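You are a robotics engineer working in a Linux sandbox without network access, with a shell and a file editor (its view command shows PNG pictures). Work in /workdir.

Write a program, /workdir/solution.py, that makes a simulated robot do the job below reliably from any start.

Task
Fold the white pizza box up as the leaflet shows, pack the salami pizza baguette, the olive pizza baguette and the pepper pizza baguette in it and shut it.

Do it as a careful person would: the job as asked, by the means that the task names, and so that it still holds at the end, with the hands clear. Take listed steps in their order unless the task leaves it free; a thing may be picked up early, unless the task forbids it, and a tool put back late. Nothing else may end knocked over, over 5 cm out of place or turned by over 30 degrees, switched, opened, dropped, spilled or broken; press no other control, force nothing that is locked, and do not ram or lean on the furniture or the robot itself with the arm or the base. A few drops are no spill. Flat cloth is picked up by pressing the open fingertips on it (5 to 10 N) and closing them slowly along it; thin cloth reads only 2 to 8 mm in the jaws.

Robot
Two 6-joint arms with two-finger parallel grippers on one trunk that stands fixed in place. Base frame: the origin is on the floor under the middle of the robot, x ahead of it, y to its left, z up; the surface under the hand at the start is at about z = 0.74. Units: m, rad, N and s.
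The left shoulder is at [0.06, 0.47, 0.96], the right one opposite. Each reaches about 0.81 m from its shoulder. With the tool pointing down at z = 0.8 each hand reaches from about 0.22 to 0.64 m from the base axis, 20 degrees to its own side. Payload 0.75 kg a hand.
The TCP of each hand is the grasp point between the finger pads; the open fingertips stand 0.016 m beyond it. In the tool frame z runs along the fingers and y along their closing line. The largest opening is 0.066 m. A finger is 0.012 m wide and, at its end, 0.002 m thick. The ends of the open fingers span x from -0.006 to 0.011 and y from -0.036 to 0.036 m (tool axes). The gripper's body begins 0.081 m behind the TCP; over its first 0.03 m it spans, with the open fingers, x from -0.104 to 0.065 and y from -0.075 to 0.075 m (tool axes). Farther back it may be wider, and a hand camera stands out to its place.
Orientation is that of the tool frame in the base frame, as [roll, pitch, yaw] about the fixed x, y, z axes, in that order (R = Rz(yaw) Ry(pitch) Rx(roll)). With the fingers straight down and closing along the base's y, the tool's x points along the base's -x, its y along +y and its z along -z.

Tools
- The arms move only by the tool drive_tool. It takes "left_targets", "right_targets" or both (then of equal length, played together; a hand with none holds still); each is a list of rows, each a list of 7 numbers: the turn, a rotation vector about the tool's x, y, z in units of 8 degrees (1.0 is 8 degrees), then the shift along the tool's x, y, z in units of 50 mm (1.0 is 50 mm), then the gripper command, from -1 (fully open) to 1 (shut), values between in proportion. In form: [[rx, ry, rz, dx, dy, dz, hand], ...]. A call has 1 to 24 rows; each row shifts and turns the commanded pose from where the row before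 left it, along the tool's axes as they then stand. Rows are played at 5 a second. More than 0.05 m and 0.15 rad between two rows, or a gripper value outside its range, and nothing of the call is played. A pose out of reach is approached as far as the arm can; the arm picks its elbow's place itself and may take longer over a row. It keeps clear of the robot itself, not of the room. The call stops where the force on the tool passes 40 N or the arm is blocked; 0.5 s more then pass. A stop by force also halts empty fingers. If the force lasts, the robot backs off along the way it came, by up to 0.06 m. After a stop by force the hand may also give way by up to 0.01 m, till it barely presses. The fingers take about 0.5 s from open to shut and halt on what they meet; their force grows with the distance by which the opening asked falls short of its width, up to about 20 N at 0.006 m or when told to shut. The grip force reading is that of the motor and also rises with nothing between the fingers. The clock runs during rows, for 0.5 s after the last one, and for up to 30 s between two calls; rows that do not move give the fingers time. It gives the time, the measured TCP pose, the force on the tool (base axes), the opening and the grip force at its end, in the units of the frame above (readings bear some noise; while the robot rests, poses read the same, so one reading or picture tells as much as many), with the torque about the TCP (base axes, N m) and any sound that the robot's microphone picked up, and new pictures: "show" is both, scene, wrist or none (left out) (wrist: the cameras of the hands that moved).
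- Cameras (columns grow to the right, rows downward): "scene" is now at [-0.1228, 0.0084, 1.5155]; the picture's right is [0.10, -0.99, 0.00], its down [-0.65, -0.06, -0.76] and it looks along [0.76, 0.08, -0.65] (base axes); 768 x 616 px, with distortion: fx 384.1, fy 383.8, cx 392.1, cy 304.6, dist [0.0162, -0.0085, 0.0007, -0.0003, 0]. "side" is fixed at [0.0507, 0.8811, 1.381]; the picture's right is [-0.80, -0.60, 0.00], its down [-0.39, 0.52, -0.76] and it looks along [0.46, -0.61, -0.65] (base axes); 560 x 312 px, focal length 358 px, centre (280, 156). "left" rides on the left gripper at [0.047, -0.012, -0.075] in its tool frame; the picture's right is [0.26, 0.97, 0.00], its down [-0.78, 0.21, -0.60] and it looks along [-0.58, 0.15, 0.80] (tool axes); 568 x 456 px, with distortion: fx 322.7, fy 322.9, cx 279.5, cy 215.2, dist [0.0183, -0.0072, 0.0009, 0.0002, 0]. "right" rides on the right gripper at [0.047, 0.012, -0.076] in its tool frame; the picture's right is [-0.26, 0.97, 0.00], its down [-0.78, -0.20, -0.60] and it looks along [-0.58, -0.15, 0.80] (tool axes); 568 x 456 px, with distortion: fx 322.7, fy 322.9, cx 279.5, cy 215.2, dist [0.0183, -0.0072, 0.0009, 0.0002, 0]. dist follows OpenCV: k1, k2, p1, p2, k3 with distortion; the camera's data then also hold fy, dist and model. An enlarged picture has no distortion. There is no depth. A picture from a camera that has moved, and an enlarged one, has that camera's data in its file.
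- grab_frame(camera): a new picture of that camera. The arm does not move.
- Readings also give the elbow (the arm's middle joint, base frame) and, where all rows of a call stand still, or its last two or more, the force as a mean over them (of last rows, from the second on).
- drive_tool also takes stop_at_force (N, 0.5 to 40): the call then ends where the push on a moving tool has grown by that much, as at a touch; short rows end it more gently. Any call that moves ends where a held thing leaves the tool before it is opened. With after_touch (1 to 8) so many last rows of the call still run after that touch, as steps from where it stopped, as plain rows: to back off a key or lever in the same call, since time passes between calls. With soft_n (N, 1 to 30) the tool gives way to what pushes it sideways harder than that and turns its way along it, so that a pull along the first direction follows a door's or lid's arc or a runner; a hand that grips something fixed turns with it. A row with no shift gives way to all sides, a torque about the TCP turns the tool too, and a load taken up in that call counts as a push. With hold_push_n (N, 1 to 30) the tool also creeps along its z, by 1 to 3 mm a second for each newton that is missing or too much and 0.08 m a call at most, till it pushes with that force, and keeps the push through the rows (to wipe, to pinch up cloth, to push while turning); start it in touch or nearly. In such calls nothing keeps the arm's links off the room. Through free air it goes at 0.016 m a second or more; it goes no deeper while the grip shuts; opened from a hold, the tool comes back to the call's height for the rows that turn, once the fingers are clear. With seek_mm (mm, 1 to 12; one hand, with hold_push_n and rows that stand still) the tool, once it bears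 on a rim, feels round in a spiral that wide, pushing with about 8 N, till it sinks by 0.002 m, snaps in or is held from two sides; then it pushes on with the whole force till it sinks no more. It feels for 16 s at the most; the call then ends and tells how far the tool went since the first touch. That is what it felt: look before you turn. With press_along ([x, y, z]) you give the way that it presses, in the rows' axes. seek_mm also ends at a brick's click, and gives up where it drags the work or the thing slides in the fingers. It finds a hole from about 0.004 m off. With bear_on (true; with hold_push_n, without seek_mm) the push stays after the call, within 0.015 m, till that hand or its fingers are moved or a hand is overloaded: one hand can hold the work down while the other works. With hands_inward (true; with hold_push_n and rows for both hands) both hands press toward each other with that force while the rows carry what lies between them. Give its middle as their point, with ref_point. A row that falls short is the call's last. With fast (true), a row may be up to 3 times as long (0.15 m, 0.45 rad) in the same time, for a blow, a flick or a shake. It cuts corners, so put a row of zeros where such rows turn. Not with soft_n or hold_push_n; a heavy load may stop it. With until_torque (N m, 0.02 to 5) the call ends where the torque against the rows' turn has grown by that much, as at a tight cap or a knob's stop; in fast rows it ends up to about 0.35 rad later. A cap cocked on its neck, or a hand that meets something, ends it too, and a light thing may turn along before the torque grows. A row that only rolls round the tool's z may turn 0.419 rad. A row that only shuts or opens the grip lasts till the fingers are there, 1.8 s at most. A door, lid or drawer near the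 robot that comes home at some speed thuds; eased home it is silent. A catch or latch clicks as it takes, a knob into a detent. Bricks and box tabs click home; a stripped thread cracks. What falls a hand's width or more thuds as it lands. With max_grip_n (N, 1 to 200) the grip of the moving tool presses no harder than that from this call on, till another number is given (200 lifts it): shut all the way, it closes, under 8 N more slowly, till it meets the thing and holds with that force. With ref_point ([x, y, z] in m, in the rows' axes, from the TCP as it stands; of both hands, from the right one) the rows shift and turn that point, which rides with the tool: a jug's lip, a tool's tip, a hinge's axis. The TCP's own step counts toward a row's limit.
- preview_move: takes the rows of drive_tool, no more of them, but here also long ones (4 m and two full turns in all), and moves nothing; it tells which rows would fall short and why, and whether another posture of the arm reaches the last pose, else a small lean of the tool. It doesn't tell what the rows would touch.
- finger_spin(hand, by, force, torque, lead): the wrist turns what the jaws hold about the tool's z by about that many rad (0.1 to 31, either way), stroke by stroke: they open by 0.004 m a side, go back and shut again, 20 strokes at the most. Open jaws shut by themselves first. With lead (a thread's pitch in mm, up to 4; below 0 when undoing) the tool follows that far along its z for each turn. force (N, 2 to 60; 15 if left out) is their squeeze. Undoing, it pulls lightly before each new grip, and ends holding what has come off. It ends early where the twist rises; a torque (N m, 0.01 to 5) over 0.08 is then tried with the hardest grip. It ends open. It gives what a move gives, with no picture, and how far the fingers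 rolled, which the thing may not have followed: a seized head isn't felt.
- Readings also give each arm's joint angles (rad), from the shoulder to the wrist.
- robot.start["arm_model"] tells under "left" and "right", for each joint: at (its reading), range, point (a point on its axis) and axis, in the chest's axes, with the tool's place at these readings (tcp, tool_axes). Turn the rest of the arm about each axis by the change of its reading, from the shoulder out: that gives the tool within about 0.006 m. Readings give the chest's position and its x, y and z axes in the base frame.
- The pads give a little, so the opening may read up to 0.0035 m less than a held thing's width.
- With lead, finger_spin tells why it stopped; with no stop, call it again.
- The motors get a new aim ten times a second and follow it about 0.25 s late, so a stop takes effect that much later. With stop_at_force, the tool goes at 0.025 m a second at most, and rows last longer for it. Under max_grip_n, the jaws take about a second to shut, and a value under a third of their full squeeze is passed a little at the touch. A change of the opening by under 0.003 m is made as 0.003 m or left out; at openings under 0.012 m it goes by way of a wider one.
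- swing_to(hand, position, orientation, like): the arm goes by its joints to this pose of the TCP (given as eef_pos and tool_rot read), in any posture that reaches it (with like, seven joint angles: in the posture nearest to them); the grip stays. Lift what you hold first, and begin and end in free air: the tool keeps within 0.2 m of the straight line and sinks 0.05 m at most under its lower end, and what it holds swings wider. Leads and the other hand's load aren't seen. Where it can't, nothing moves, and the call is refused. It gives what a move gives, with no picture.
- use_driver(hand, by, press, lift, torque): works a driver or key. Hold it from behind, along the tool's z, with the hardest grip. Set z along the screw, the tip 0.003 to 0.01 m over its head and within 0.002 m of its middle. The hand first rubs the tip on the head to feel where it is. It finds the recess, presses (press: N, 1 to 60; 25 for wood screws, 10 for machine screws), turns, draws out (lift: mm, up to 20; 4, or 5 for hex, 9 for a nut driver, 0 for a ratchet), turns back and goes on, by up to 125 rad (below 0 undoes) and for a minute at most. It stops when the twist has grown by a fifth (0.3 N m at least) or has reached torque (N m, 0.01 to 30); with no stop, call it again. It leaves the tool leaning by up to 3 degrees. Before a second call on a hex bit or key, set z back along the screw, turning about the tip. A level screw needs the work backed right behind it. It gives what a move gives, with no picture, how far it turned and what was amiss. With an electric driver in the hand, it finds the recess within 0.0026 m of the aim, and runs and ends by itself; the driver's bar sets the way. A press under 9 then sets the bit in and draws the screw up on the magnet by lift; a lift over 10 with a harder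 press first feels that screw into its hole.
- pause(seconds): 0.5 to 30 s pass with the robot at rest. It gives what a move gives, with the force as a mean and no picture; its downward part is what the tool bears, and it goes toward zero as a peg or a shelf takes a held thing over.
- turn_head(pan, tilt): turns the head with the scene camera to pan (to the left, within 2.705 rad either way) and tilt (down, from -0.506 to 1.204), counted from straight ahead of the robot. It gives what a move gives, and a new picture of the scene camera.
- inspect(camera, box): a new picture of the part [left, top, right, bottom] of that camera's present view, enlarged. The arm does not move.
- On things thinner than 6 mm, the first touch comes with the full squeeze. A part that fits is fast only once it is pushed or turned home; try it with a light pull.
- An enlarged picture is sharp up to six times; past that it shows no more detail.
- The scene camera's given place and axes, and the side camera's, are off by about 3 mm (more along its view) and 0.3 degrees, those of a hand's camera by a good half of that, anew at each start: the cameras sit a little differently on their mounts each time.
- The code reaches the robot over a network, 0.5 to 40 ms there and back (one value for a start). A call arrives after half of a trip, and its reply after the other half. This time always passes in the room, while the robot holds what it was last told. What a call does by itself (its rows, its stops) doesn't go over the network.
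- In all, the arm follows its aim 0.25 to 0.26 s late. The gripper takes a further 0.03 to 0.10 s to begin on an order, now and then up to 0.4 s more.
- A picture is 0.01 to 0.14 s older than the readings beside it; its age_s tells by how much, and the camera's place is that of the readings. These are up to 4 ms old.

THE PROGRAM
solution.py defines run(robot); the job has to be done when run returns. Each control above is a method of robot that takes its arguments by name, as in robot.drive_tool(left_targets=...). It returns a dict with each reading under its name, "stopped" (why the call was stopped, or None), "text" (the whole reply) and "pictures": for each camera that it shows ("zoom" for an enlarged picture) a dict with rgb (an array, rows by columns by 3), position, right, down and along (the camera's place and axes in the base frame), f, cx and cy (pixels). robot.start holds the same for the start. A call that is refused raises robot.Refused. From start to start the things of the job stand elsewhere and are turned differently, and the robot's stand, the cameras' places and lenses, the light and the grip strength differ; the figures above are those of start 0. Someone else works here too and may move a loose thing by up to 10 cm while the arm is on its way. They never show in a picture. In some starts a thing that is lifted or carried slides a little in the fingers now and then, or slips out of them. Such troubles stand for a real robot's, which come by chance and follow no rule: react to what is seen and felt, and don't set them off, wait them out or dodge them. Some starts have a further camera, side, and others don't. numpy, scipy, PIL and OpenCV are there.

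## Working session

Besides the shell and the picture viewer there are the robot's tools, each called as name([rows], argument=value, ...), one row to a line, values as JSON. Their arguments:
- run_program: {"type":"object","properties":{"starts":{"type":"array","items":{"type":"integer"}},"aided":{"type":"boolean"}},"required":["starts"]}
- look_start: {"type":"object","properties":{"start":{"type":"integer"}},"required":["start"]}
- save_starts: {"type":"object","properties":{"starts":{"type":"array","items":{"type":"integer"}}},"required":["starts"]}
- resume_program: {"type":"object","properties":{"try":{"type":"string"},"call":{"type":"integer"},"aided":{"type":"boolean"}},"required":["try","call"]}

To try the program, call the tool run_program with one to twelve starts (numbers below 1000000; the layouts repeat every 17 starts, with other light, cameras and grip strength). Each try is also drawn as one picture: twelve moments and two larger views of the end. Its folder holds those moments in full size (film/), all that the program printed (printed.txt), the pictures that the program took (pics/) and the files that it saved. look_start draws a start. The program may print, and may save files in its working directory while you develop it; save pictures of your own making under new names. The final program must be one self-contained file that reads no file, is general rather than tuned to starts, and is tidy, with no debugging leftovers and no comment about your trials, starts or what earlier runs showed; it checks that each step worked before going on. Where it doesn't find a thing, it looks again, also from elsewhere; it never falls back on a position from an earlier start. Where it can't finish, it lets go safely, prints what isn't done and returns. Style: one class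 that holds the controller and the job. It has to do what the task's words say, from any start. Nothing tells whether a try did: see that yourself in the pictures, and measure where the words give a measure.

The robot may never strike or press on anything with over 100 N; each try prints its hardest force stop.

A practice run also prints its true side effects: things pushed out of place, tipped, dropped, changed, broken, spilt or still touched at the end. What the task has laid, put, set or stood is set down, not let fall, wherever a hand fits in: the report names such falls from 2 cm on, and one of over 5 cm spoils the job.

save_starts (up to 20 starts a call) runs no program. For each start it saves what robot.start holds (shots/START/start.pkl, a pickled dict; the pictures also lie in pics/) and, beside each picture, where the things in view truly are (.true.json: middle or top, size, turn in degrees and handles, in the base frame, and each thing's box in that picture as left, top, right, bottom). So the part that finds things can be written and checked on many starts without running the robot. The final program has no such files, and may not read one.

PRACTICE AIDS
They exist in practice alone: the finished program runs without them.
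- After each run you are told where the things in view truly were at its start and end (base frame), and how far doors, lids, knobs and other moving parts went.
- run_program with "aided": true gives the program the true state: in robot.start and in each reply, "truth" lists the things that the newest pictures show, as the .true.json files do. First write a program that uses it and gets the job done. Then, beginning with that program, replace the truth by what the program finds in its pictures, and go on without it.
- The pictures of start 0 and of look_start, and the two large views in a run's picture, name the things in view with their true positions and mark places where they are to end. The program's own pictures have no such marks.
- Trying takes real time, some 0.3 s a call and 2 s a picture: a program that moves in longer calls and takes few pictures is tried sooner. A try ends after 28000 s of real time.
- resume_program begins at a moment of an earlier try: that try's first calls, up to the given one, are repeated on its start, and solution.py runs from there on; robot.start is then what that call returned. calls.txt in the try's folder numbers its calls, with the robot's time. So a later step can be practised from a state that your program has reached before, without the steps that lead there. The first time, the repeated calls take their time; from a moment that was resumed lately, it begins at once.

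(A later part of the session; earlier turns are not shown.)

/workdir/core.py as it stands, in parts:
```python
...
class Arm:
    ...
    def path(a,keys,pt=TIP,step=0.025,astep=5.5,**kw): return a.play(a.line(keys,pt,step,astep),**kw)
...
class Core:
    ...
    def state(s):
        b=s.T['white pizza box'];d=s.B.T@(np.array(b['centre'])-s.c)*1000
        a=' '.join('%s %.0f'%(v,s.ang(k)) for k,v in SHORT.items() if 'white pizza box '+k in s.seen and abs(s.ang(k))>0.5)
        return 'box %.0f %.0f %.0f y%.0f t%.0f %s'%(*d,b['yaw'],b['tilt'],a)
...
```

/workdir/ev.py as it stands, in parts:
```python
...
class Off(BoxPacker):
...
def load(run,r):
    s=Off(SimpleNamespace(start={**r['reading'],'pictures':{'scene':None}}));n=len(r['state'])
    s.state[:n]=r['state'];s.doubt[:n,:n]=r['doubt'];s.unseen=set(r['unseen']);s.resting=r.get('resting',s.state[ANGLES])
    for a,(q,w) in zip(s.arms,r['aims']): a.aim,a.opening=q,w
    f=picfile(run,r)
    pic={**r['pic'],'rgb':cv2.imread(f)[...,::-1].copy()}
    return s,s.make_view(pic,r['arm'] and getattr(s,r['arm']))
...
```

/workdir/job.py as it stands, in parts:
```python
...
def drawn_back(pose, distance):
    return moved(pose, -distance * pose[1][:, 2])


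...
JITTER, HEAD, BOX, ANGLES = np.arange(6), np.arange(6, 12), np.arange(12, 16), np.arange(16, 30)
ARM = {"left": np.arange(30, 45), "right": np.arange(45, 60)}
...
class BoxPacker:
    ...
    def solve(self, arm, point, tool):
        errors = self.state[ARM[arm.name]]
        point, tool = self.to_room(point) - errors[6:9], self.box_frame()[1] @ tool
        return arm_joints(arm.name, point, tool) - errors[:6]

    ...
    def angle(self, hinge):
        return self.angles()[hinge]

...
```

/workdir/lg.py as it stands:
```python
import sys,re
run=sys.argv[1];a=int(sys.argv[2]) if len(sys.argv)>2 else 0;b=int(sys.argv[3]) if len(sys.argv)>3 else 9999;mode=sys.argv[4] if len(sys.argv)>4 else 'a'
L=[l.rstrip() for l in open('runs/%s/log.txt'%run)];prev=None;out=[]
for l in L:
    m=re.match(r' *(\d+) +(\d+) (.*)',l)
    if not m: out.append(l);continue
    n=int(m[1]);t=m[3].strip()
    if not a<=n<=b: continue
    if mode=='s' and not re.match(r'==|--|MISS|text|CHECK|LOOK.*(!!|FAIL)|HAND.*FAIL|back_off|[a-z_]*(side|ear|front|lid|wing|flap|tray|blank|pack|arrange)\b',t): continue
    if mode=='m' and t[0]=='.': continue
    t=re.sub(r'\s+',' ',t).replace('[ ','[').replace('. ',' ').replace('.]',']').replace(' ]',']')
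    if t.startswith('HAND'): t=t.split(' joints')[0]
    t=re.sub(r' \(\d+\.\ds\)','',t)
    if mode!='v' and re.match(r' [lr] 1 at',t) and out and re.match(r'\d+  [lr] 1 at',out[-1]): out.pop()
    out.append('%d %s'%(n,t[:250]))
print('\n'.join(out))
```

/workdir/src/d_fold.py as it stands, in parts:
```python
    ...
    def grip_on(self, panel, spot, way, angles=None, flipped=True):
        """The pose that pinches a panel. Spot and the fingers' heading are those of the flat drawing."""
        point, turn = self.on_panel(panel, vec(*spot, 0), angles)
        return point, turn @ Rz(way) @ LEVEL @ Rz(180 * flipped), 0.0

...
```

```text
Trying to fold the far wing in: the left arm finds no free way.
Trying to fold the far wing in: the left arm doesn't reach.
dev stop at call 492

start 23: the program ran to its end; ended at 1524 s after 752 calls; force stops 0; side effects: pizza carton left side is still touched; pizza carton roll is still touched; picture: runs/065_start23/film.png
truly, at the start (base frame, m): white pizza box middle [0.462, 0.227, 0.741], turned 19.0 degrees; salami pizza baguette middle [0.414, -0.111, 0.754], turned -88.0 degrees; white pizza box inside top [0.462, 0.228, 0.743], turned 19.0 degrees; olive pizza baguette middle [0.494, -0.113, 0.754], turned -90.0 degrees; pepper pizza baguette middle [0.574, -0.116, 0.754], turned -92.0 degrees; white pizza box left front ear middle [0.38, 0.059, 0.741], turned to 0.0 degrees (shut 90.0, open 0.0); baking tray middle [0.494, -0.113, 0.746], turned -90.0 degrees; white pizza box left side middle [0.338, 0.185, 0.741], turned to 0.0 degrees (shut 90.0, open 0.0); white pizza box inner wall middle [0.521, 0.05, 0.741], turned to 0.0 degrees (shut 90.0, open 0.0); white pizza box left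 back ear middle [0.297, 0.309, 0.741], turned to 0.0 degrees (shut 90.0, open 0.0); white pizza box wall top middle [0.513, 0.076, 0.741], turned to -0.0 degrees (shut 90.0, open 0.0); white pizza box front wall middle [0.504, 0.102, 0.741], turned to -0.0 degrees (shut 90.0, open 0.0); white pizza box back wall middle [0.421, 0.351, 0.741], turned to -0.0 degrees (shut 90.0, open 0.0); blue t-shirt middle [0.49, -0.395, 0.779], its own corners (two of the hem, then the upper outer ends) [[0.409, -0.39, 0.746], [0.485, -0.372, 0.745], [0.506, -0.493, 0.745], [0.429, -0.322, 0.747]], the middle of its top edge [0.582, -0.448, 0.746], 17% lying open; white pizza box left lid wing middle [0.264, 0.435, 0.741], turned to 0.0 degrees (shut 90.0, open 0.0); white pizza box right side middle [0.587, 0.268, 0.741], turned to 0.0 degrees (shut 90.0, open 0.0)
truly, at the end (base frame, m): white pizza box middle [0.421, 0.171, 0.741], turned -1.0 degrees; salami pizza baguette middle [0.488, 0.168, 0.753], turned -86.0 degrees; white pizza box inside top [0.421, 0.173, 0.743], turned -1.0 degrees; olive pizza baguette middle [0.424, 0.174, 0.753], turned -94.0 degrees; pepper pizza baguette middle [0.369, 0.173, 0.753], turned -91.0 degrees; white pizza box left side middle [0.315, 0.172, 0.766], turned to 90.5 degrees (shut 90.0, open 0.0); white pizza box left front ear middle [0.343, 0.069, 0.766], turned to 89.6 degrees (shut 90.0, open 0.0); white pizza box inner wall middle [0.42, 0.071, 0.767], turned to 90.5 degrees (shut 90.0, open 0.0); white pizza box wall top middle [0.42, 0.068, 0.791], turned to 88.7 degrees (shut 90.0, open 0.0); white pizza box front wall middle [0.42, 0.064, 0.766], turned to 89.5 degrees (shut 90.0, open 0.0); white pizza box left back ear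 middle [0.344, 0.275, 0.766], turned to 89.5 degrees (shut 90.0, open 0.0); white pizza box right front ear middle [0.498, 0.067, 0.766], turned to 89.6 degrees (shut 90.0, open 0.0); white pizza box back wall middle [0.423, 0.298, 0.756], turned to 35.4 degrees (shut 90.0, open 0.0); white pizza box right side middle [0.528, 0.17, 0.766], turned to 89.1 degrees (shut 90.0, open 0.0); white pizza box lid flap middle [0.424, 0.441, 0.935], turned to 84.4 degrees (shut 90.0, open 0.0); white pizza box right back ear middle [0.502, 0.274, 0.766], turned to 89.5 degrees (shut 90.0, open 0.0)
truly, parts that move: white pizza box left front ear turns from 90 (shut) to 0 (open) degrees: 0 at the start, -12.3 to 149.3 on the way, 89.6 at the end; white pizza box left side turns from 90 (shut) to 0 (open) degrees: 0 at the start, 0 to 141.7 on the way, 90.5 at the end; white pizza box inner wall turns from 90 (shut) to 0 (open) degrees: 0 at the start, 0 to 110.3 on the way, 90.5 at the end; white pizza box left back ear turns from 90 (shut) to 0 (open) degrees: 0 at the start, -12.6 to 150 on the way, 89.5 at the end; white pizza box wall top turns from 90 (shut) to 0 (open) degrees: -0 at the start, -0.2 to 97.3 on the way, 88.7 at the end; white pizza box front wall turns from 90 (shut) to 0 (open) degrees: -0 at the start, -0.3 to 90.5 on the way, 89.5 at the end; white pizza box back wall turns from 90 (shut) to 0 (open) degrees: -0 at the start, -0.8 to 90.5 on the way, 35.4 at the end; white pizza box left lid wing turns from 90 (shut) to 0 (open) degrees: 0 at the start, 0 to 144.9 on the way, 86 at the end
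Trying to fold the far wing in: the left arm doesn't reach.
Trying to fold the far wing in: the left arm finds no free way.
Trying to fold the far wing in: the left arm doesn't reach.
Trying to shut the lid: the left arm finds no free way.
Trying to shut the lid: the left arm finds no free way.
dev stop at call 752

start 24: the program ran to its end; ended at 1029 s after 475 calls; force stops 0; side effects: pizza carton right dust is still touched; pizza carton left side is still touched; picture: runs/065_start24/film.png
truly, at the start (base frame, m): white pizza box middle [0.522, 0.278, 0.741], turned -16.0 degrees; salami pizza baguette middle [0.427, -0.048, 0.754], turned -94.0 degrees; white pizza box inside top [0.522, 0.279, 0.743], turned -16.0 degrees; olive pizza baguette middle [0.507, -0.059, 0.754], turned -96.0 degrees; pepper pizza baguette middle [0.586, -0.07, 0.754], turned -98.0 degrees; white pizza box left front ear middle [0.36, 0.186, 0.741], turned to -0.0 degrees (shut 90.0, open 0.0); white pizza box left side middle [0.396, 0.313, 0.741], turned to 0.0 degrees (shut 90.0, open 0.0); white pizza box front wall middle [0.486, 0.151, 0.741], turned to -0.0 degrees (shut 90.0, open 0.0); white pizza box wall top middle [0.479, 0.125, 0.741], turned to -0.0 degrees (shut 90.0, open 0.0); white pizza box inner wall middle [0.471, 0.098, 0.741], turned to 0.0 degrees (shut 90.0, open 0.0); white pizza box left back ear middle [0.431, 0.439, 0.741], turned to 0.0 degrees (shut 90.0, open 0.0); white pizza box right front ear middle [0.612, 0.115, 0.741], turned to -0.0 degrees (shut 90.0, open 0.0); white pizza box back wall middle [0.558, 0.404, 0.741], turned to -0.0 degrees (shut 90.0, open 0.0); baking tray middle [0.507, -0.059, 0.746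], turned -96.0 degrees; white pizza box right side middle [0.648, 0.242, 0.741], turned to 0.0 degrees (shut 90.0, open 0.0); white pizza box right back ear middle [0.683, 0.368, 0.741], turned to 0.0 degrees (shut 90.0, open 0.0)
truly, at the end (base frame, m): white pizza box middle [0.44, 0.18, 0.745], turned 0.0 degrees; salami pizza baguette middle [0.427, -0.048, 0.754], turned -94.0 degrees; white pizza box inside top [0.44, 0.181, 0.746], turned 0.0 degrees; olive pizza baguette middle [0.507, -0.059, 0.754], turned -96.0 degrees; pepper pizza baguette middle [0.586, -0.07, 0.754], turned -98.0 degrees; white pizza box left side middle [0.334, 0.18, 0.771], turned to 88.8 degrees (shut 90.0, open 0.0); white pizza box left front ear middle [0.363, 0.076, 0.771], turned to 89.6 degrees (shut 90.0, open 0.0); white pizza box right lid wing middle [0.565, 0.387, 0.858], turned to 1.2 degrees (shut 90.0, open 0.0); white pizza box inner wall middle [0.44, 0.08, 0.77], turned to 97.0 degrees (shut 90.0, open 0.0); white pizza box wall top middle [0.441, 0.076, 0.794], turned to 82.1 degrees (shut 90.0, open 0.0); white pizza box front wall middle [0.44, 0.073, 0.769], turned to 89.5 degrees (shut 90.0, open 0.0); white pizza box lid flap middle [0.445, 0.461, 0.952], turned to -6.8 degrees (shut 90.0, open 0.0); white pizza box lid middle [0.443, 0.386, 0.857], turned to 13.7 degrees (shut 90.0, open 0.0); white pizza box left back ear middle [0.362, 0.283, 0.772], turned to 90.0 degrees (shut 90.0, open 0.0); white pizza box right front ear middle [0.518, 0.076, 0.768], turned to 89.6 degrees (shut 90.0, open 0.0); white pizza box back wall middle [0.441, 0.305, 0.761], turned to 38.7 degrees (shut 90.0, open 0.0)
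truly, parts that move: white pizza box left front ear turns from 90 (shut) to 0 (open) degrees: -0 at the start, -9.1 to 146.7 on the way, 89.6 at the end; white pizza box left side turns from 90 (shut) to 0 (open) degrees: 0 at the start, 0 to 140.2 on the way, 88.8 at the end; white pizza box front wall turns from 90 (shut) to 0 (open) degrees: -0 at the start, -0.3 to 90.5 on the way, 89.5 at the end; white pizza box wall top turns from 90 (shut) to 0 (open) degrees: -0 at the start, -0.2 to 94.7 on the way, 82.1 at the end; white pizza box inner wall turns from 90 (shut) to 0 (open) degrees: 0 at the start, 0 to 109.8 on the way, 97 at the end; white pizza box left back ear turns from 90 (shut) to 0 (open) degrees: 0 at the start, -9.4 to 150.6 on the way, 90 at the end; white pizza box right front ear turns from 90 (shut) to 0 (open) degrees: -0 at the start, -18.9 to 138.3 on the way, 89.6 at the end; white pizza box back wall turns from 90 (shut) to 0 (open) degrees: -0 at the start, -0.7 to 90.5 on the way, 38.7 at the end
Trying to raise the far side wall: the left hand doesn't hold the card.
Trying to fold the far wing in: the left arm finds no free way.
Trying to fold the far wing in: the left arm finds no free way.
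Trying to fold the far wing in: the left arm doesn't reach.
Trying to fold the wings and the flap in: the left arm doesn't reach.
dev stop at call 475

start 27: the program ran to its end; ended at 476 s after 227 calls; force stops 0; side effects: none; picture: runs/065_start27/film.png
truly, at the start (base frame, m): white pizza box middle [0.466, 0.331, 0.741], turned -5.0 degrees; salami pizza baguette middle [0.556, -0.006, 0.754], turned 103.0 degrees; white pizza box inside top [0.466, 0.332, 0.743], turned -5.0 degrees; olive pizza baguette middle [0.477, -0.018, 0.754], turned 101.0 degrees; pepper pizza baguette middle [0.398, -0.03, 0.754], turned 99.0 degrees; white pizza box left side middle [0.335, 0.341, 0.741], turned to 0.0 degrees (shut 90.0, open 0.0); white pizza box back wall middle [0.477, 0.461, 0.741], turned to -0.0 degrees (shut 90.0, open 0.0); white pizza box front wall middle [0.456, 0.2, 0.741], turned to -0.0 degrees (shut 90.0, open 0.0); white pizza box right side middle [0.597, 0.32, 0.741], turned to 0.0 degrees (shut 90.0, open 0.0); white pizza box left back ear middle [0.346, 0.471, 0.741], turned to 0.0 degrees (shut 90.0, open 0.0); white pizza box wall top middle [0.453, 0.172, 0.741], turned to -0.0 degrees (shut 90.0, open 0.0); white pizza box left front ear middle [0.325, 0.209, 0.741], turned to -0.0 degrees (shut 90.0, open 0.0); white pizza box right back ear middle [0.607, 0.45, 0.741], turned to 0.0 degrees (shut 90.0, open 0.0); white pizza box inner wall middle [0.451, 0.145, 0.741], turned to 0.0 degrees (shut 90.0, open 0.0); white pizza box right front ear middle [0.586, 0.188, 0.741], turned to -0.0 degrees (shut 90.0, open 0.0); white tub middle [0.481, -0.305, 0.777], turned -90.0 degrees
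truly, at the end (base frame, m): white pizza box middle [0.39, 0.338, 0.742], turned 1.0 degrees; salami pizza baguette middle [0.556, -0.006, 0.754], turned 103.0 degrees; white pizza box inside top [0.39, 0.339, 0.743], turned 1.0 degrees; olive pizza baguette middle [0.477, -0.018, 0.754], turned 101.0 degrees; pepper pizza baguette middle [0.398, -0.03, 0.754], turned 99.0 degrees; white pizza box left lid wing middle [0.263, 0.595, 0.742], turned to 0.3 degrees (shut 90.0, open 0.0); white pizza box left back ear middle [0.276, 0.466, 0.766], turned to 0.5 degrees (shut 90.0, open 0.0); white pizza box lid middle [0.385, 0.595, 0.741], turned to 0.2 degrees (shut 90.0, open 0.0); white pizza box lid flap middle [0.382, 0.716, 0.742], turned to 0.0 degrees (shut 90.0, open 0.0); white pizza box back wall middle [0.387, 0.469, 0.742], turned to -0.2 degrees (shut 90.0, open 0.0); white pizza box right lid wing middle [0.506, 0.601, 0.742], turned to 1.3 degrees (shut 90.0, open 0.0); white pizza box right back ear middle [0.518, 0.471, 0.748], turned to 0.6 degrees (shut 90.0, open 0.0); white pizza box left side middle [0.279, 0.335, 0.766], turned to 78.0 degrees (shut 90.0, open 0.0)
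truly, parts that move: white pizza box left side turns from 90 (shut) to 0 (open) degrees: 0 at the start, 0 to 130.8 on the way, 78 at the end; white pizza box back wall turns from 90 (shut) to 0 (open) degrees: -0 at the start, -0.8 to 3.6 on the way, -0.2 at the end; white pizza box front wall turns from 90 (shut) to 0 (open) degrees: -0 at the start, -0 to 0.6 on the way, 0.4 at the end; white pizza box right side turns from 90 (shut) to 0 (open) degrees: 0 at the start, 0 to 33 on the way, 13.3 at the end; white pizza box left back ear turns from 90 (shut) to 0 (open) degrees: 0 at the start, -0.2 to 0.6 on the way, 0.5 at the end; white pizza box wall top turns from 90 (shut) to 0 (open) degrees: -0 at the start, -0 to -0 on the way, -0 at the end; white pizza box left front ear turns from 90 (shut) to 0 (open) degrees: -0 at the start, -0.9 to 1.5 on the way, 0.5 at the end; white pizza box right back ear turns from 90 (shut) to 0 (open) degrees: 0 at the start, 0 to 0.7 on the way, 0.6 at the end
Trying to raise the far side wall: the left hand doesn't hold the card.
Trying to raise the far side wall: the left hand doesn't hold the card.
Trying to raise the far side wall: the left hand doesn't hold the card.
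Trying to raise the far side wall: the left hand doesn't hold the card.
Stopped: could not raise the far side wall. Not done: raise the far side wall, set the near side wall upright, fold the ears in, lock the front wall, raise the lid, fold the wings and the flap in, let go of the box, pack the salami baguette, pack the olive baguette, pack the pepper baguette, put the tray back, shut the lid.

start 29: the program ran to its end; ended at 1126 s after 517 calls; force stops 0; side effects: none; picture: runs/065_start29/film.png
truly, at the start (base frame, m): white pizza box middle [0.452, 0.033, 0.741], turned -3.0 degrees; salami pizza baguette middle [0.438, -0.314, 0.754], turned -82.0 degrees; white pizza box inside top [0.452, 0.035, 0.743], turned -3.0 degrees; olive pizza baguette middle [0.518, -0.309, 0.754], turned -84.0 degrees; pepper pizza baguette middle [0.598, -0.303, 0.754], turned -86.0 degrees; white pizza box left side middle [0.321, 0.04, 0.741], turned to 0.0 degrees (shut 90.0, open 0.0); white pizza box left back ear middle [0.328, 0.171, 0.741], turned to 0.0 degrees (shut 90.0, open 0.0); white pizza box back wall middle [0.459, 0.164, 0.741], turned to -0.0 degrees (shut 90.0, open 0.0); white pizza box left front ear middle [0.314, -0.092, 0.741], turned to -0.0 degrees (shut 90.0, open 0.0); baking tray middle [0.518, -0.309, 0.746], turned -84.0 degrees; white pizza box front wall middle [0.445, -0.098, 0.741], turned to -0.0 degrees (shut 90.0, open 0.0); white pizza box left lid wing middle [0.345, 0.3, 0.741], turned to 0.0 degrees (shut 90.0, open 0.0); white pizza box inner wall middle [0.442, -0.153, 0.741], turned to 0.0 degrees (shut 90.0, open 0.0); white pizza box wall top middle [0.443, -0.126, 0.741], turned to -0.0 degrees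 (shut 90.0, open 0.0); white pizza box lid middle [0.466, 0.29, 0.741], turned to 0.0 degrees (shut 90.0, open 0.0); white pizza box right side middle [0.583, 0.026, 0.741], turned to 0.0 degrees (shut 90.0, open 0.0)
truly, at the end (base frame, m): white pizza box middle [0.423, 0.158, 0.741], turned -6.0 degrees; salami pizza baguette middle [0.438, -0.314, 0.754], turned -82.0 degrees; white pizza box inside top [0.423, 0.16, 0.743], turned -6.0 degrees; olive pizza baguette middle [0.518, -0.309, 0.754], turned -84.0 degrees; pepper pizza baguette middle [0.598, -0.303, 0.754], turned -86.0 degrees; white pizza box lid flap middle [0.455, 0.461, 0.926], turned to -13.8 degrees (shut 90.0, open 0.0); white pizza box left lid wing middle [0.342, 0.374, 0.858], turned to 86.9 degrees (shut 90.0, open 0.0); blue t-shirt middle [0.49, -0.595, 0.779], its own corners (two of the hem, then the upper outer ends) [[0.409, -0.59, 0.746], [0.485, -0.572, 0.745], [0.506, -0.693, 0.745], [0.429, -0.522, 0.747]], the middle of its top edge [0.582, -0.648, 0.746], 17% lying open; green shorts middle [0.477, 0.668, 0.777], its own corners (two of the hem, then the upper outer ends) [[0.425, 0.676, 0.745], [0.43, 0.559, 0.745], [0.538, 0.545, 0.747], [0.565, 0.694, 0.747]], the middle of its top edge [0.493, 0.589, 0.745], 18% lying open; white pizza box lid middle [0.446, 0.375, 0.842], turned to 12.2 degrees (shut 90.0, open 0.0); white tub middle [0.481, -0.605, 0.777], turned -90.0 degrees; red tub middle [0.476, 0.658, 0.777], turned -90.0 degrees; white pizza box right lid wing middle [0.567, 0.364, 0.845], turned to 1.2 degrees (shut 90.0, open 0.0)
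truly, parts that move: white pizza box left side turns from 90 (shut) to 0 (open) degrees: 0 at the start, 0 to 140.8 on the way, 90.4 at the end; white pizza box left back ear turns from 90 (shut) to 0 (open) degrees: 0 at the start, -10.5 to 150.9 on the way, 89.8 at the end; white pizza box back wall turns from 90 (shut) to 0 (open) degrees: -0 at the start, -2.4 to 90.5 on the way, 34 at the end; white pizza box left front ear turns from 90 (shut) to 0 (open) degrees: -0 at the start, -10.2 to 145.5 on the way, 89.6 at the end; white pizza box front wall turns from 90 (shut) to 0 (open) degrees: -0 at the start, -0.4 to 90.8 on the way, 89.4 at the end; white pizza box left lid wing turns from 90 (shut) to 0 (open) degrees: 0 at the start, 0 to 146 on the way, 86.9 at the end; white pizza box inner wall turns from 90 (shut) to 0 (open) degrees: 0 at the start, 0 to 110.3 on the way, 88.2 at the end; white pizza box wall top turns from 90 (shut) to 0 (open) degrees: -0 at the start, -0.2 to 97.4 on the way, 91 at the end
Trying to fold the far wing in: the left arm doesn't reach.
Trying to fold the far wing in: the left arm doesn't reach.
Trying to fold the far wing in: the left arm doesn't reach.
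Trying to fold the far wing in: the left arm finds no free way.
Trying to fold the wings and the flap in: could not fold the far wing in.
dev stop at call 517

start 31: the program ran to its end; ended at 1155 s after 508 calls; force stops 0; side effects: baguette olive is still touched; picture: runs/065_start31/film.png
truly, at the start (base frame, m): white pizza box middle [0.447, 0.131, 0.741], turned -8.0 degrees; salami pizza baguette middle [0.441, -0.216, 0.754], turned -86.0 degrees; white pizza box inside top [0.448, 0.133, 0.743], turned -8.0 degrees; olive pizza baguette middle [0.521, -0.216, 0.754], turned -88.0 degrees; pepper pizza baguette middle [0.601, -0.216, 0.754], turned -90.0 degrees; white pizza box inner wall middle [0.42, -0.053, 0.741], turned to 0.0 degrees (shut 90.0, open 0.0); white pizza box wall top middle [0.424, -0.026, 0.741], turned to -0.0 degrees (shut 90.0, open 0.0); baking tray middle [0.521, -0.216, 0.746], turned -88.0 degrees; white pizza box front wall middle [0.428, 0.001, 0.741], turned to -0.0 degrees (shut 90.0, open 0.0); white pizza box left front ear middle [0.298, 0.019, 0.741], turned to -0.0 degrees (shut 90.0, open 0.0); white pizza box right front ear middle [0.557, -0.019, 0.741], turned to -0.0 degrees (shut 90.0, open 0.0); white pizza box left side middle [0.318, 0.15, 0.741], turned to 0.0 degrees (shut 90.0, open 0.0); white pizza box left back ear middle [0.337, 0.28, 0.741], turned to 0.0 degrees (shut 90.0, open 0.0); blue t-shirt middle [0.49, -0.495, 0.779], its own corners (two of the hem, then the upper outer ends) [[0.409, -0.49, 0.746], [0.485, -0.472, 0.745], [0.506, -0.593, 0.745], [0.429, -0.422, 0.747]], the middle of its top edge [0.582, -0.548, 0.746], 17% lying open; white pizza box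 right side middle [0.577, 0.112, 0.741], turned to 0.0 degrees (shut 90.0, open 0.0); white tub middle [0.481, -0.505, 0.777], turned -90.0 degrees
truly, at the end (base frame, m): white pizza box middle [0.41, 0.012, 0.741], turned 1.0 degrees; salami pizza baguette middle [0.461, 0.018, 0.753], turned -91.0 degrees; white pizza box inside top [0.41, 0.014, 0.743], turned 1.0 degrees; olive pizza baguette middle [0.305, -0.606, 1.058], turned 155.0 degrees; pepper pizza baguette middle [0.599, -0.216, 0.754], turned -90.0 degrees; blue t-shirt middle [0.49, -0.495, 0.779], its own corners (two of the hem, then the upper outer ends) [[0.409, -0.49, 0.746], [0.485, -0.472, 0.745], [0.506, -0.593, 0.745], [0.429, -0.422, 0.747]], the middle of its top edge [0.582, -0.548, 0.746], 17% lying open; white pizza box lid flap middle [0.404, 0.282, 0.934], turned to 84.8 degrees (shut 90.0, open 0.0); white tub middle [0.481, -0.505, 0.777], turned -90.0 degrees; green shorts middle [0.477, 0.768, 0.777], its own corners (two of the hem, then the upper outer ends) [[0.424, 0.777, 0.745], [0.43, 0.659, 0.745], [0.538, 0.645, 0.747], [0.565, 0.795, 0.747]], the middle of its top edge [0.493, 0.69, 0.745], 18% lying open; red tub middle [0.476, 0.758, 0.777], turned -90.0 degrees; white pizza box left lid wing middle [0.303, 0.213, 0.86], turned to 86.8 degrees (shut 90.0, open 0.0)
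truly, parts that move: white pizza box inner wall turns from 90 (shut) to 0 (open) degrees: 0 at the start, 0 to 109.7 on the way, 90 at the end; white pizza box wall top turns from 90 (shut) to 0 (open) degrees: -0 at the start, -0.2 to 97.3 on the way, 89.1 at the end; white pizza box front wall turns from 90 (shut) to 0 (open) degrees: -0 at the start, -0.7 to 91.2 on the way, 89.4 at the end; white pizza box left front ear turns from 90 (shut) to 0 (open) degrees: -0 at the start, -11.8 to 139.7 on the way, 89.6 at the end; white pizza box right front ear turns from 90 (shut) to 0 (open) degrees: -0 at the start, -11.9 to 136.5 on the way, 89.6 at the end; white pizza box left side turns from 90 (shut) to 0 (open) degrees: 0 at the start, 0 to 141.5 on the way, 90.4 at the end; white pizza box left back ear turns from 90 (shut) to 0 (open) degrees: 0 at the start, -12.1 to 149.7 on the way, 89.3 at the end; white pizza box right side turns from 90 (shut) to 0 (open) degrees: 0 at the start, 0 to 141.5 on the way, 89.2 at the end
Trying to pack the olive baguette: the olive baguette is not to be seen.
Trying to pack the olive baguette: the olive baguette is not to be seen.
Trying to pack the olive baguette: the olive baguette is not to be seen.
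Stopped: could not pack the olive baguette. Not done: pack the olive baguette, pack the pepper baguette, put the tray back, shut the lid.
```

```bash
cd /workdir; tail -30 /tmp/load.txt | grep -E 'Mem|load' | tail -6; python3 lg.py 065_start23 330 760 s | cut -c1-230 | grep -v 'HAND' | head -70
```

```text
Mem:            3984         473        3379          13         365        3511
 09:41:44 up  7:27,  0 users,  load average: 0.10, 0.44, 0.49
Mem:            3984         491        3510          13         212        3493
 09:46:45 up  7:32,  0 users,  load average: 0.08, 0.20, 0.36
Mem:            3984         445        3567          13         190        3539
 09:51:45 up  7:37,  0 users,  load average: 0.18, 0.19, 0.30
353 CHECKPOINT 7 call 353
353 == 7 fold the wings and the flap in
353 -- -1 fold the near wing in
353 fold_wing near
353 -- -1 raise the lid
375 -- -1 fold the far wing in
375 fold_wing far
375 -- -1 raise the lid
385 MISS the left arm doesn't reach < play < play < follow < crease < fold_wing
385 back_off
397 fold_wing far
397 -- -1 raise the lid
400 LOOK ok 0.87 box [419 177] -1.0 err [3.1 -0.3] -0.2 |NS 87/90 FS 91/89 NB 92/90 FB 90/90 NF 94/90 FF 95/90 FW 87/89 WT 82/86 IW 102/93!! BW 36/38 LID 14/? NW 85/? FL -15/-14
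409 MISS the left arm finds no free way < travel < approach < take < fold_wing
409 back_off
416 LOOK ok 0.77 box [429 176] -4.4 err [4.1 2.5] -0.4 |NS 86/? FS 93/? NB 100/90!! FB 93/? NF 92/? FF 94/? FW 85/? WT 82/? IW 93/? BW 32/? LID 15/12 NW 82/86 FL -20/-14
417 LOOK FAIL 0.73 box [429 176] -4.4 err [4.1 2.5] -0.4 |NS 86/? FS 93/? NB 90/90 FB 93/? NF 92/? FF 94/? FW 85/? WT 82/? IW 93/? BW 32/? LID 15/12 NW 82/86 FL -20/-14
418 fold_wing far
418 -- -1 raise the lid
441 MISS the left arm doesn't reach < play < play < follow < crease < fold_wing
441 back_off
453 fold_wing far
453 -- -1 raise the lid
453 raise_lid
519 -- -1 fold the flap in
519 fold_flap
519 -- -1 raise the lid
542 CHECKPOINT 8 call 542
542 == 8 let go of the box
549 CHECKPOINT 9 call 549
549 == 9 pack the salami baguette
550 pack salami
552 arrange
572 drag_tray [-62 0 0]
624 CHECKPOINT 10 call 624
624 == 10 pack the olive baguette
625 pack olive
651 CHECKPOINT 11 call 651
651 == 11 pack the pepper baguette
652 pack pepper
678 CHECKPOINT 12 call 678
678 == 12 put the tray back
678 drag_tray [63 -1 -0]
701 CHECKPOINT 13 call 701
701 == 13 shut the lid
701 shut_lid
701 -- -1 fold the near wing in
701 -- -1 fold the far wing in
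701 -- -1 fold the flap in
724 MISS the left arm finds no free way < travel < approach < shut_lid
724 back_off
731 LOOK ok 0.81 box [424 173] -0.4 err [4.2 2.9] -0.4 |NS 92/? FS 93/? NB 97/90!! FB 93/? NF 92/? FF 93/? FW 85/? WT 80/? IW 91/? BW 36/? LID 13/12 NW 81/86 FWi 89/86 FL 85/84
732 shut_lid
732 -- -1 fold the near wing in
732 -- -1 fold the far wing in
732 -- -1 fold the flap in
735 LOOK ok 0.81 box [424 171] -0.5 err [3.4 0.4] -0.2 |NS 88/91 FS 91/89 NB 93/90 FB 90/? NF 94/90 FF 95/90 FW 87/89 WT 80/89!! IW 91/90 BW 34/35 LID 13/? NW 84/? FWi 85/? FL 85/84
751 MISS the left arm finds no free way < travel < approach < shut_lid
751 back_off
```

```bash
cd /workdir && python3 lg.py 065_start19 355 400 a | cut -c1-200 | tail -52
```

```text
360 hold_box [410 170]
361  r 1 at [-103.2 -45.3 30.1] off [3.3 -0.3 5.1] 0.4° w 2.0/0 F [-2 -10 12]
362 LOOK ok 0.85 box [408 174] -3.3 err [0.6 -1.2] -0.1 |NS 91/90 FS 88/89 NB 90/90 FB 91/90 NF 95/90 FF 96/90 FW 87/89 WT 89/89 IW 90/90 BW 41/39 LID 10/? NW 87/? FL -12/-14
362 approach left [125 249 162]
364  l 25 at [138.4 282.4 204.1] off [1.2 -0.1 0.3] 0.4° w 38.6/40 F [-18 -3 -3]
365 LOOK ok 0.87 box [409 175] -3.7 err [1 -1] -0.2 |NS 91/90 FS 88/? NB 91/90 FB 91/? NF 95/90 FF 96/90 FW 87/89 WT 89/89 IW 90/90 BW 41/39 LID 10/12 NW 87/? FL -12/-14
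366 HAND left ok 0.74 tip moved [-0.4 -0.2 0.3]
367  l 1 at [137.7 283 203.4] off [0.6 0.5 -0.4] 0.4° w 38.6/40 F [-19 -4 -3]
368  l 5 at [126.1 249.5 163.4] off [0.6 1 1.3] 0.2° w 38.6/40 F [19 4 -1]
369  l 1 at [126.2 248.7 162.7] off [0.7 0.2 0.6] 0.3° w 38.6/40 F [18 3 -0]
369 pinch left
370  l 5 at [125.8 248.3 163.1] off [0.3 -0.2 1.1] 0.7° w 2.0/0 F [18 2 0]
370 crease left 1.34 150 95 40
370  l 38 at [125.8 248.3 163.1] off [0.3 -0.2 1.1] 0.7° w 2.0/0 F [18 2 0]
370 MISS the left arm doesn't reach < play < play < follow < crease < fold_wing
370 back_off
371  l 3 at [127.1 248 176] off [1.3 -0.3 12.9] 1.7° w 16.8/17 F [9 3 -2] max_grip_n
372  l 6 at [140.3 290.7 237.4] off [0.2 -0.5 20.8] 2.9° w 16.8/17 F [-19 -5 -5]
373  r 3 at [-107.4 -44 30.5] off [-3.2 1.6 0.3] 0.4° w 16.8/17 F [-2 -4 0] max_grip_n
374  r 6 at [-107.9 -95.3 71.7] off [-4.5 2 -5.7] 1.1° w 16.8/17 F [5 10 -5]
376  l 22 at [-121.3 420.3 310.9] off [1 0.3 2] 0.2° w 28.9/30 F [6 3 5]
379  r 36 at [-46.1 -783.3 311.4] off [-2.5 -0.2 1.3] 0.1° w 28.9/30 F [0 1 2]
379 find_box
381 LOOK ok 0.89 box [409 172] -2.7 err [1.9 -0.8] 0.3 |NS 89/? FS 89/? NB 92/90 FB 91/? NF 95/? FF 96/? FW 87/? WT 92/? IW 94/? BW 39/38 LID 11/12 NW 86/88 FL -12/-14
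382 LOOK ok 0.83 box [408 171] -2.8 err [1.5 -1.7] 0.2 |NS 90/? FS 88/? NB 90/90 FB 90/? NF 96/? FF 96/? FW 88/? WT 93/? IW 95/? BW 39/38 LID 11/12 NW 87/88 FL -12/-14
382 fold_wing far
382 -- -1 raise the lid
382 hold_box [410 170]
382 approach right [-106 -45 28]
384  r 36 at [-105.5 -82.8 67] off [1 2.5 1.5] 0.5° w 28.9/30 F [-4 -6 4]
385 LOOK ok 0.87 box [408 171] -2.8 err [0.7 -1.5] -0.1 |NS 91/90 FS 88/89 NB 90/90 FB 90/? NF 96/90 FF 98/90!! FW 88/89 WT 92/89 IW 94/90 BW 39/38 LID 11/? NW 87/? FL -13/-14
386 HAND right FAIL 0.66 tip moved [0 0 0]
387  r 1 at [-105.8 -82.6 65.5] off [0.7 2.6 0] 0.2° w 28.9/30 F [-2 -6 3]
388  r 5 at [-105.5 -43.5 29.7] off [1 1.5 1.7] 0.4° w 28.9/30 F [-3 -10 6]
391  r 1 at [-106.1 -43.8 29.4] off [0.4 1.2 1.4] 0.8° w 29.3/30 F [2 6 8]
391 pinch right
392  r 5 at [-105.4 -44.7 29.3] off [1.1 0.3 1.3] 0.2° w 2.3/0 F [1 -1 8]
393  r 1 at [-105.1 -43 30.1] off [1.4 2 5.1] 0.6° w 2.3/0 F [-5 -9 11]
394 LOOK ok 0.88 box [410 169] -6.5 err [1.8 0.1] -0.2 |NS 91/91 FS 88/89 NB 92/90 FB 91/90 NF 96/90 FF 93/90 FW 85/89 WT 94/90 IW 96/89!! BW 39/36 LID 9/? NW 87/? FL -12/-14
394 approach left [125 254 157]
396  l 26 at [137.1 289 196.7] off [-0.1 -0.6 -0.7] 0.4° w 41.0/40 F [-10 -2 -1]
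397 LOOK ok 0.85 box [410 171] -6.7 err [1.9 1] -0.2 |NS 92/91 FS 87/? NB 92/90 FB 92/? NF 96/90 FF 93/90 FW 84/89 WT 92/90 IW 89/89 BW 41/36 LID 7/12 NW 87/? FL -12/-14
398 HAND left FAIL 0.65 tip moved [0 0 0]
398  l 1 at [136.3 287 196.7] off [-0.1 -0.6 -0.7] 0.4° w 41.0/40 F [-10 -2 -1]
398 MISS the left arm doesn't reach < play < play < follow < approach < take < fold_wing
398 back_off
399  l 3 at [138.1 287.2 205.1] off [1.8 0.1 8.4] 1.3° w 55.8/56 F [-6 -1 -1] max_grip_n
399  l 6 at [138.1 287.2 205.1] off [1.8 0.1 8.4] 1.3° w 55.8/56 F [-6 -1 -1]
399 MISS the left arm doesn't reach < play < play < follow < back_off < back_off < attempt < attempt < fold_lid_edges
399 back_off
400  l 3 at [139 286.7 211.6] off [0.9 -0.4 6.4] 1.0° w 65.9/66 F [12 3 -1] max_grip_n
400  l 6 at [139 286.7 211.6] off [0.9 -0.4 6.4] 1.0° w 65.9/66 F [12 3 -1]
```

```bash
cd /workdir && cat > /tmp/st.py <<'EOF'
import sys;sys.path.insert(0,'/workdir')
from ev import *
def state_at(run,n):
    R=[r for r in pickle.load(open('/workdir/runs/%s/rec.pkl'%run,'rb')) if r['kind'] in('box','hand') and r['n']<=n];r=R[-1]
    s=Off(SimpleNamespace(start={**r['reading'],'pictures':{'scene':None}}));s.state[:]=r['state']
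    for a,(q,w) in zip(s.arms,r['aims']): a.aim,a.opening=q,w
    return s
EOF
cat > /tmp/t.py <<'EOF'
from st import *
for run,n in (('065_start19',367),('065_start23',385),('065_start19',398)):
    s=state_at(run,n);print(s.state[BOX]*[1e3,1e3,1e3,57.3],np.degrees(s.state[ARM['left'][:6]]),s.angle('back wall'),s.angle('lid'))
    for a in (0,20,40,60,90,120,150):
        p=s.grip_on('far wing',(.1255,.3215),-90-np.clip(12+a/5,12,28),{'far wing':a})
        print(a,np.degrees(s.solve(s.left,*p[:2])),np.degrees(s.solve(s.left,*drawn_back(p,.055)[:2])) if a==0 else '')
EOF
cd /tmp && python3 t.py; cd /workdir; python3 lg.py 065_start19 300 360 a | cut -c1-200 | grep -v film| head -60
```

```text
[408.8 174.6 739.8  -3.7] [ 0.1  0.   0.5  0.2 -0.9 -1.3] 40.876124757441346 9.775770826297602
0 [ -8.1  45.5  56.5  34.8 100.1 -15.7] [-11.2  49.8  40.3  35.6 111.5 -11.3]
20 [ -5.4  45.9  52.5  29.9 103.  -32.1] 
40 [ -2.3  43.1  54.3  23.6 101.5 -49.3] 
60 [  0.7  36.9  62.   17.1  94.5 -66.5] 
90 [  3.6  24.3  81.   11.6  75.5 -91.8] 
120 [   1.8   13.6   99.7   18.    55.  -124.9] 
150 [  -4.2    9.   112.7   39.6   43.2 -174.4] 
[414.4 176.6 739.6  -1.9] [-0.5 -0.3  0.2  3.3 -2.2 -0.6] 39.182368759586254 10.947249062306431
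0 [ -8.1  46.   56.7  32.5 100.6 -15.7] [-11.3  50.1  41.1  33.2 111.8 -11.3]
20 [ -5.4  46.6  52.5  27.6 103.8 -31.9] 
40 [ -2.4  43.9  53.9  21.4 102.4 -49. ] 
60 [  0.7  37.8  61.5  14.7  95.6 -66.1] 
90 [  3.7  25.2  80.5   9.   76.7 -91.4] 
120 [   2.1   14.4   99.4   15.1   55.9 -124.2] 
150 [  -3.6    9.6  112.8   36.9   43.5 -173.8] 
[409.9 171.  739.8  -6.7] [ 0.1  0.   0.4  0.1 -0.8 -1.2] 41.38923680514843 7.249626742332989
0 [ -7.4  51.7  46.3  36.4 105.1 -15.2] [-10.4  62.9  16.6  40.3 121.5  -5.5]
20 [ -4.8  52.4  41.8  31.7 108.3 -31.9] 
40 [ -1.9  48.8  44.9  25.2 106.1 -50.3] 
60 [  0.9  41.5  55.   18.5  98.  -68.7] 
90 [  3.3  27.6  76.4  13.6  77.6 -95.3] 
120 [   1.    16.9   95.8   21.    57.1 -129.4] 
150 [  -4.9   12.7  108.7   42.1   46.3 -178.3] 
301  r 1 at [-108 -42.3 30.8] off [-1.5 2.7 5.8] 1.2° w 2.0/0 F [-7 -10 12]
303 LOOK ok 0.81 box [409 141] -2.4 err [3.3 0.3] -0.3 |NS 91/91 FS 89/89 NB 87/85 FB 86/84 NF 95/90 FF 93/90 FW 85/89 WT 80/86 IW 99/93 BW 3/1
303 approach left [-40 402 56] [-40 384 111]
304  l 15 at [-39.3 385.6 111.3] off [0.7 1.5 0.4] 0.6° w 43.3/45 F [2 1 4]
305 LOOK ok 0.89 box [409 140] -2.2 err [2.6 -0.6] -0.0 |NS 92/91 FS 88/? NB 85/85 FB 85/? NF 95/90 FF 93/90 FW 86/89 WT 80/86 IW 99/93 BW 5/1 LID -5/-2
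306 HAND left ok 0.77 tip moved [-0.4 -0.7 -0.1]
307  l 1 at [-39.2 385.6 111.2] off [0.8 1.5 0.3] 0.4° w 43.3/45 F [6 4 -4]
309  l 5 at [-38.7 403.6 55.8] off [1.3 1.6 -0.1] 0.4° w 43.3/45 F [-5 -4 4]
311  l 1 at [-38.2 403.8 55.9] off [1.8 1.7 -0.1] 0.5° w 43.3/45 F [2 0 3]
313  l 1 at [-39.4 402.9 55.4] off [0.6 0.8 -0.5] 0.2° w 43.3/45 F [1 1 2]
315  r 5 at [-96 -47.3 80.1] off [-4.8 -2.3 -8.1] 1.2° w 2.0/0 F [-0 0 -6]
317  l 8 at [-37.2 367.8 22.3] off [2.8 2.7 0.4] 0.7° w 46.4/45 F [3 3 4]
319  r 6 at [-106.7 -43.6 30.5] off [-0.2 1.4 5.5] 0.7° w 2.0/0 F [-3 -11 14]
321  l 16 at [-31.2 347.2 126.7] off [0.5 -0 -0.1] 0.5° w 2.0/0 F [-6 -4 2]
322 carry [410 170]
324  l 30 at [-41.8 42.1 251.7] off [-1.5 -0.7 1.4] 0.7° w 2.0/0 F [-7 9 -2]
324  r 30 at [-105.3 -19.1 30.2] off [-0.8 0.2 5.2] 0.6° w 2.0/0 F [-6 -12 12]
326  l 3 at [-42.1 -15.1 237.3] off [-2.1 -2 2.3] 0.9° w 2.0/0 F [-5 10 -0]
330  l 14 at [-41.3 212 248.9] off [-1.3 -1.4 3.2] 0.7° w 2.0/0 F [6 0 2]
331 let_go left 0.04 0.05
332  l 3 at [-41.6 212.5 248.4] off [-1.6 -0.9 2.7] 0.8° w 39.8/40 F [0 1 -0] max_grip_n
334  l 3 at [-61.2 229.1 288.1] off [-2.5 -0.1 -1.2] 0.3° w 39.8/40 F [0 -2 -5]
336  l 14 at [-97 432.4 310.3] off [-1.1 0.7 1.6] 0.3° w 39.8/40 F [-6 -4 -5]
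338 LOOK ok 0.89 box [406 173] -0.9 err [1.1 -0.7] -0.1 |NS 91/90 FS 88/89 NB 91/90 FB 91/90 NF 95/90 FF 95/90 FW 87/89 WT 80/89!! IW 99/90!! BW 41/38 LID 11/?
339 CHECKPOINT 7 call 339
339 == 7 fold the wings and the flap in
339 -- -1 fold the near wing in
339 fold_wing near
339 -- -1 raise the lid
339 hold_box [410 170]
340  r 1 at [-102.8 -44.7 30.2] off [3.7 0.3 5.2] 0.5° w 2.0/0 F [-1 -9 11]
341 LOOK ok 0.90 box [408 172] -2.2 err [1.2 -0.9] -0.1 |NS 91/90 FS 88/89 NB 91/90 FB 91/90 NF 95/90 FF 95/90 FW 87/89 WT 88/89 IW 90/90 BW 40/38 LID 11/?
341 approach left [-125 247 163]
342  l 14 at [-152.2 278.3 201.1] off [-0.9 1.1 -0.2] 0.4° w 39.8/40 F [5 4 1]
343 LOOK ok 0.85 box [408 172] -2.6 err [0.9 -0.9] -0.1 |NS 91/90 FS 88/? NB 91/90 FB 91/? NF 95/90 FF 95/90 FW 87/89 WT 89/89 IW 90/90 BW 40/38 LID 11/14
344 HAND left FAIL 0.60 tip moved [0 0 0]
345  l 1 at [-151.9 278.2 201.4] off [-0.5 1 0.1] 0.5° w 39.8/40 F [-6 -3 -2]
346  l 5 at [-126.1 247.5 163.9] off [-0.6 0.3 0.8] 0.3° w 39.8/40 F [-1 2 5]
346 pinch left
347  l 5 at [-126.8 247 162.2] off [-1.3 -0.2 -0.8] 0.3° w 2.0/0 F [1 -0 1]
347 crease left 1.09 150 95 40
349  l 38 at [-79.5 239.1 171.4] off [1.2 1.1 0.9] 2.5° w 2.0/0 F [-10 -1 -2]
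354  l 14 at [-99.7 229.6 179.1] off [-0.2 1 1.3] 0.3° w 2.0/0 F [6 0 0]
354 let_go left 0.024 0.075
355  l 3 at [-99.7 229.7 179.2] off [-0.2 1.1 1.4] 0.3° w 23.8/24 F [-3 1 -1] max_grip_n
356  l 3 at [-96.9 243.3 253] off [-0.5 0.9 1.5] 0.5° w 23.8/24 F [-1 -0 -6]
357  l 15 at [-113.2 424.6 309.8] off [-0 -0.1 1.2] 0.3° w 29.6/30 F [-6 -3 -7]
360 LOOK ok 0.86 box [407 175] -2.4 err [0.9 -0.6] -0.0 |NS 91/90 FS 87/89 NB 91/90 FB 91/90 NF 95/90 FF 95/90 FW 87/89 WT 88/89 IW 90/90 BW 42/39 LID 9/? NW 87/? FL -12/-14
360 -- -1 fold the far wing in
360 fold_wing far
360 -- -1 raise the lid
360 hold_box [410 170]
```

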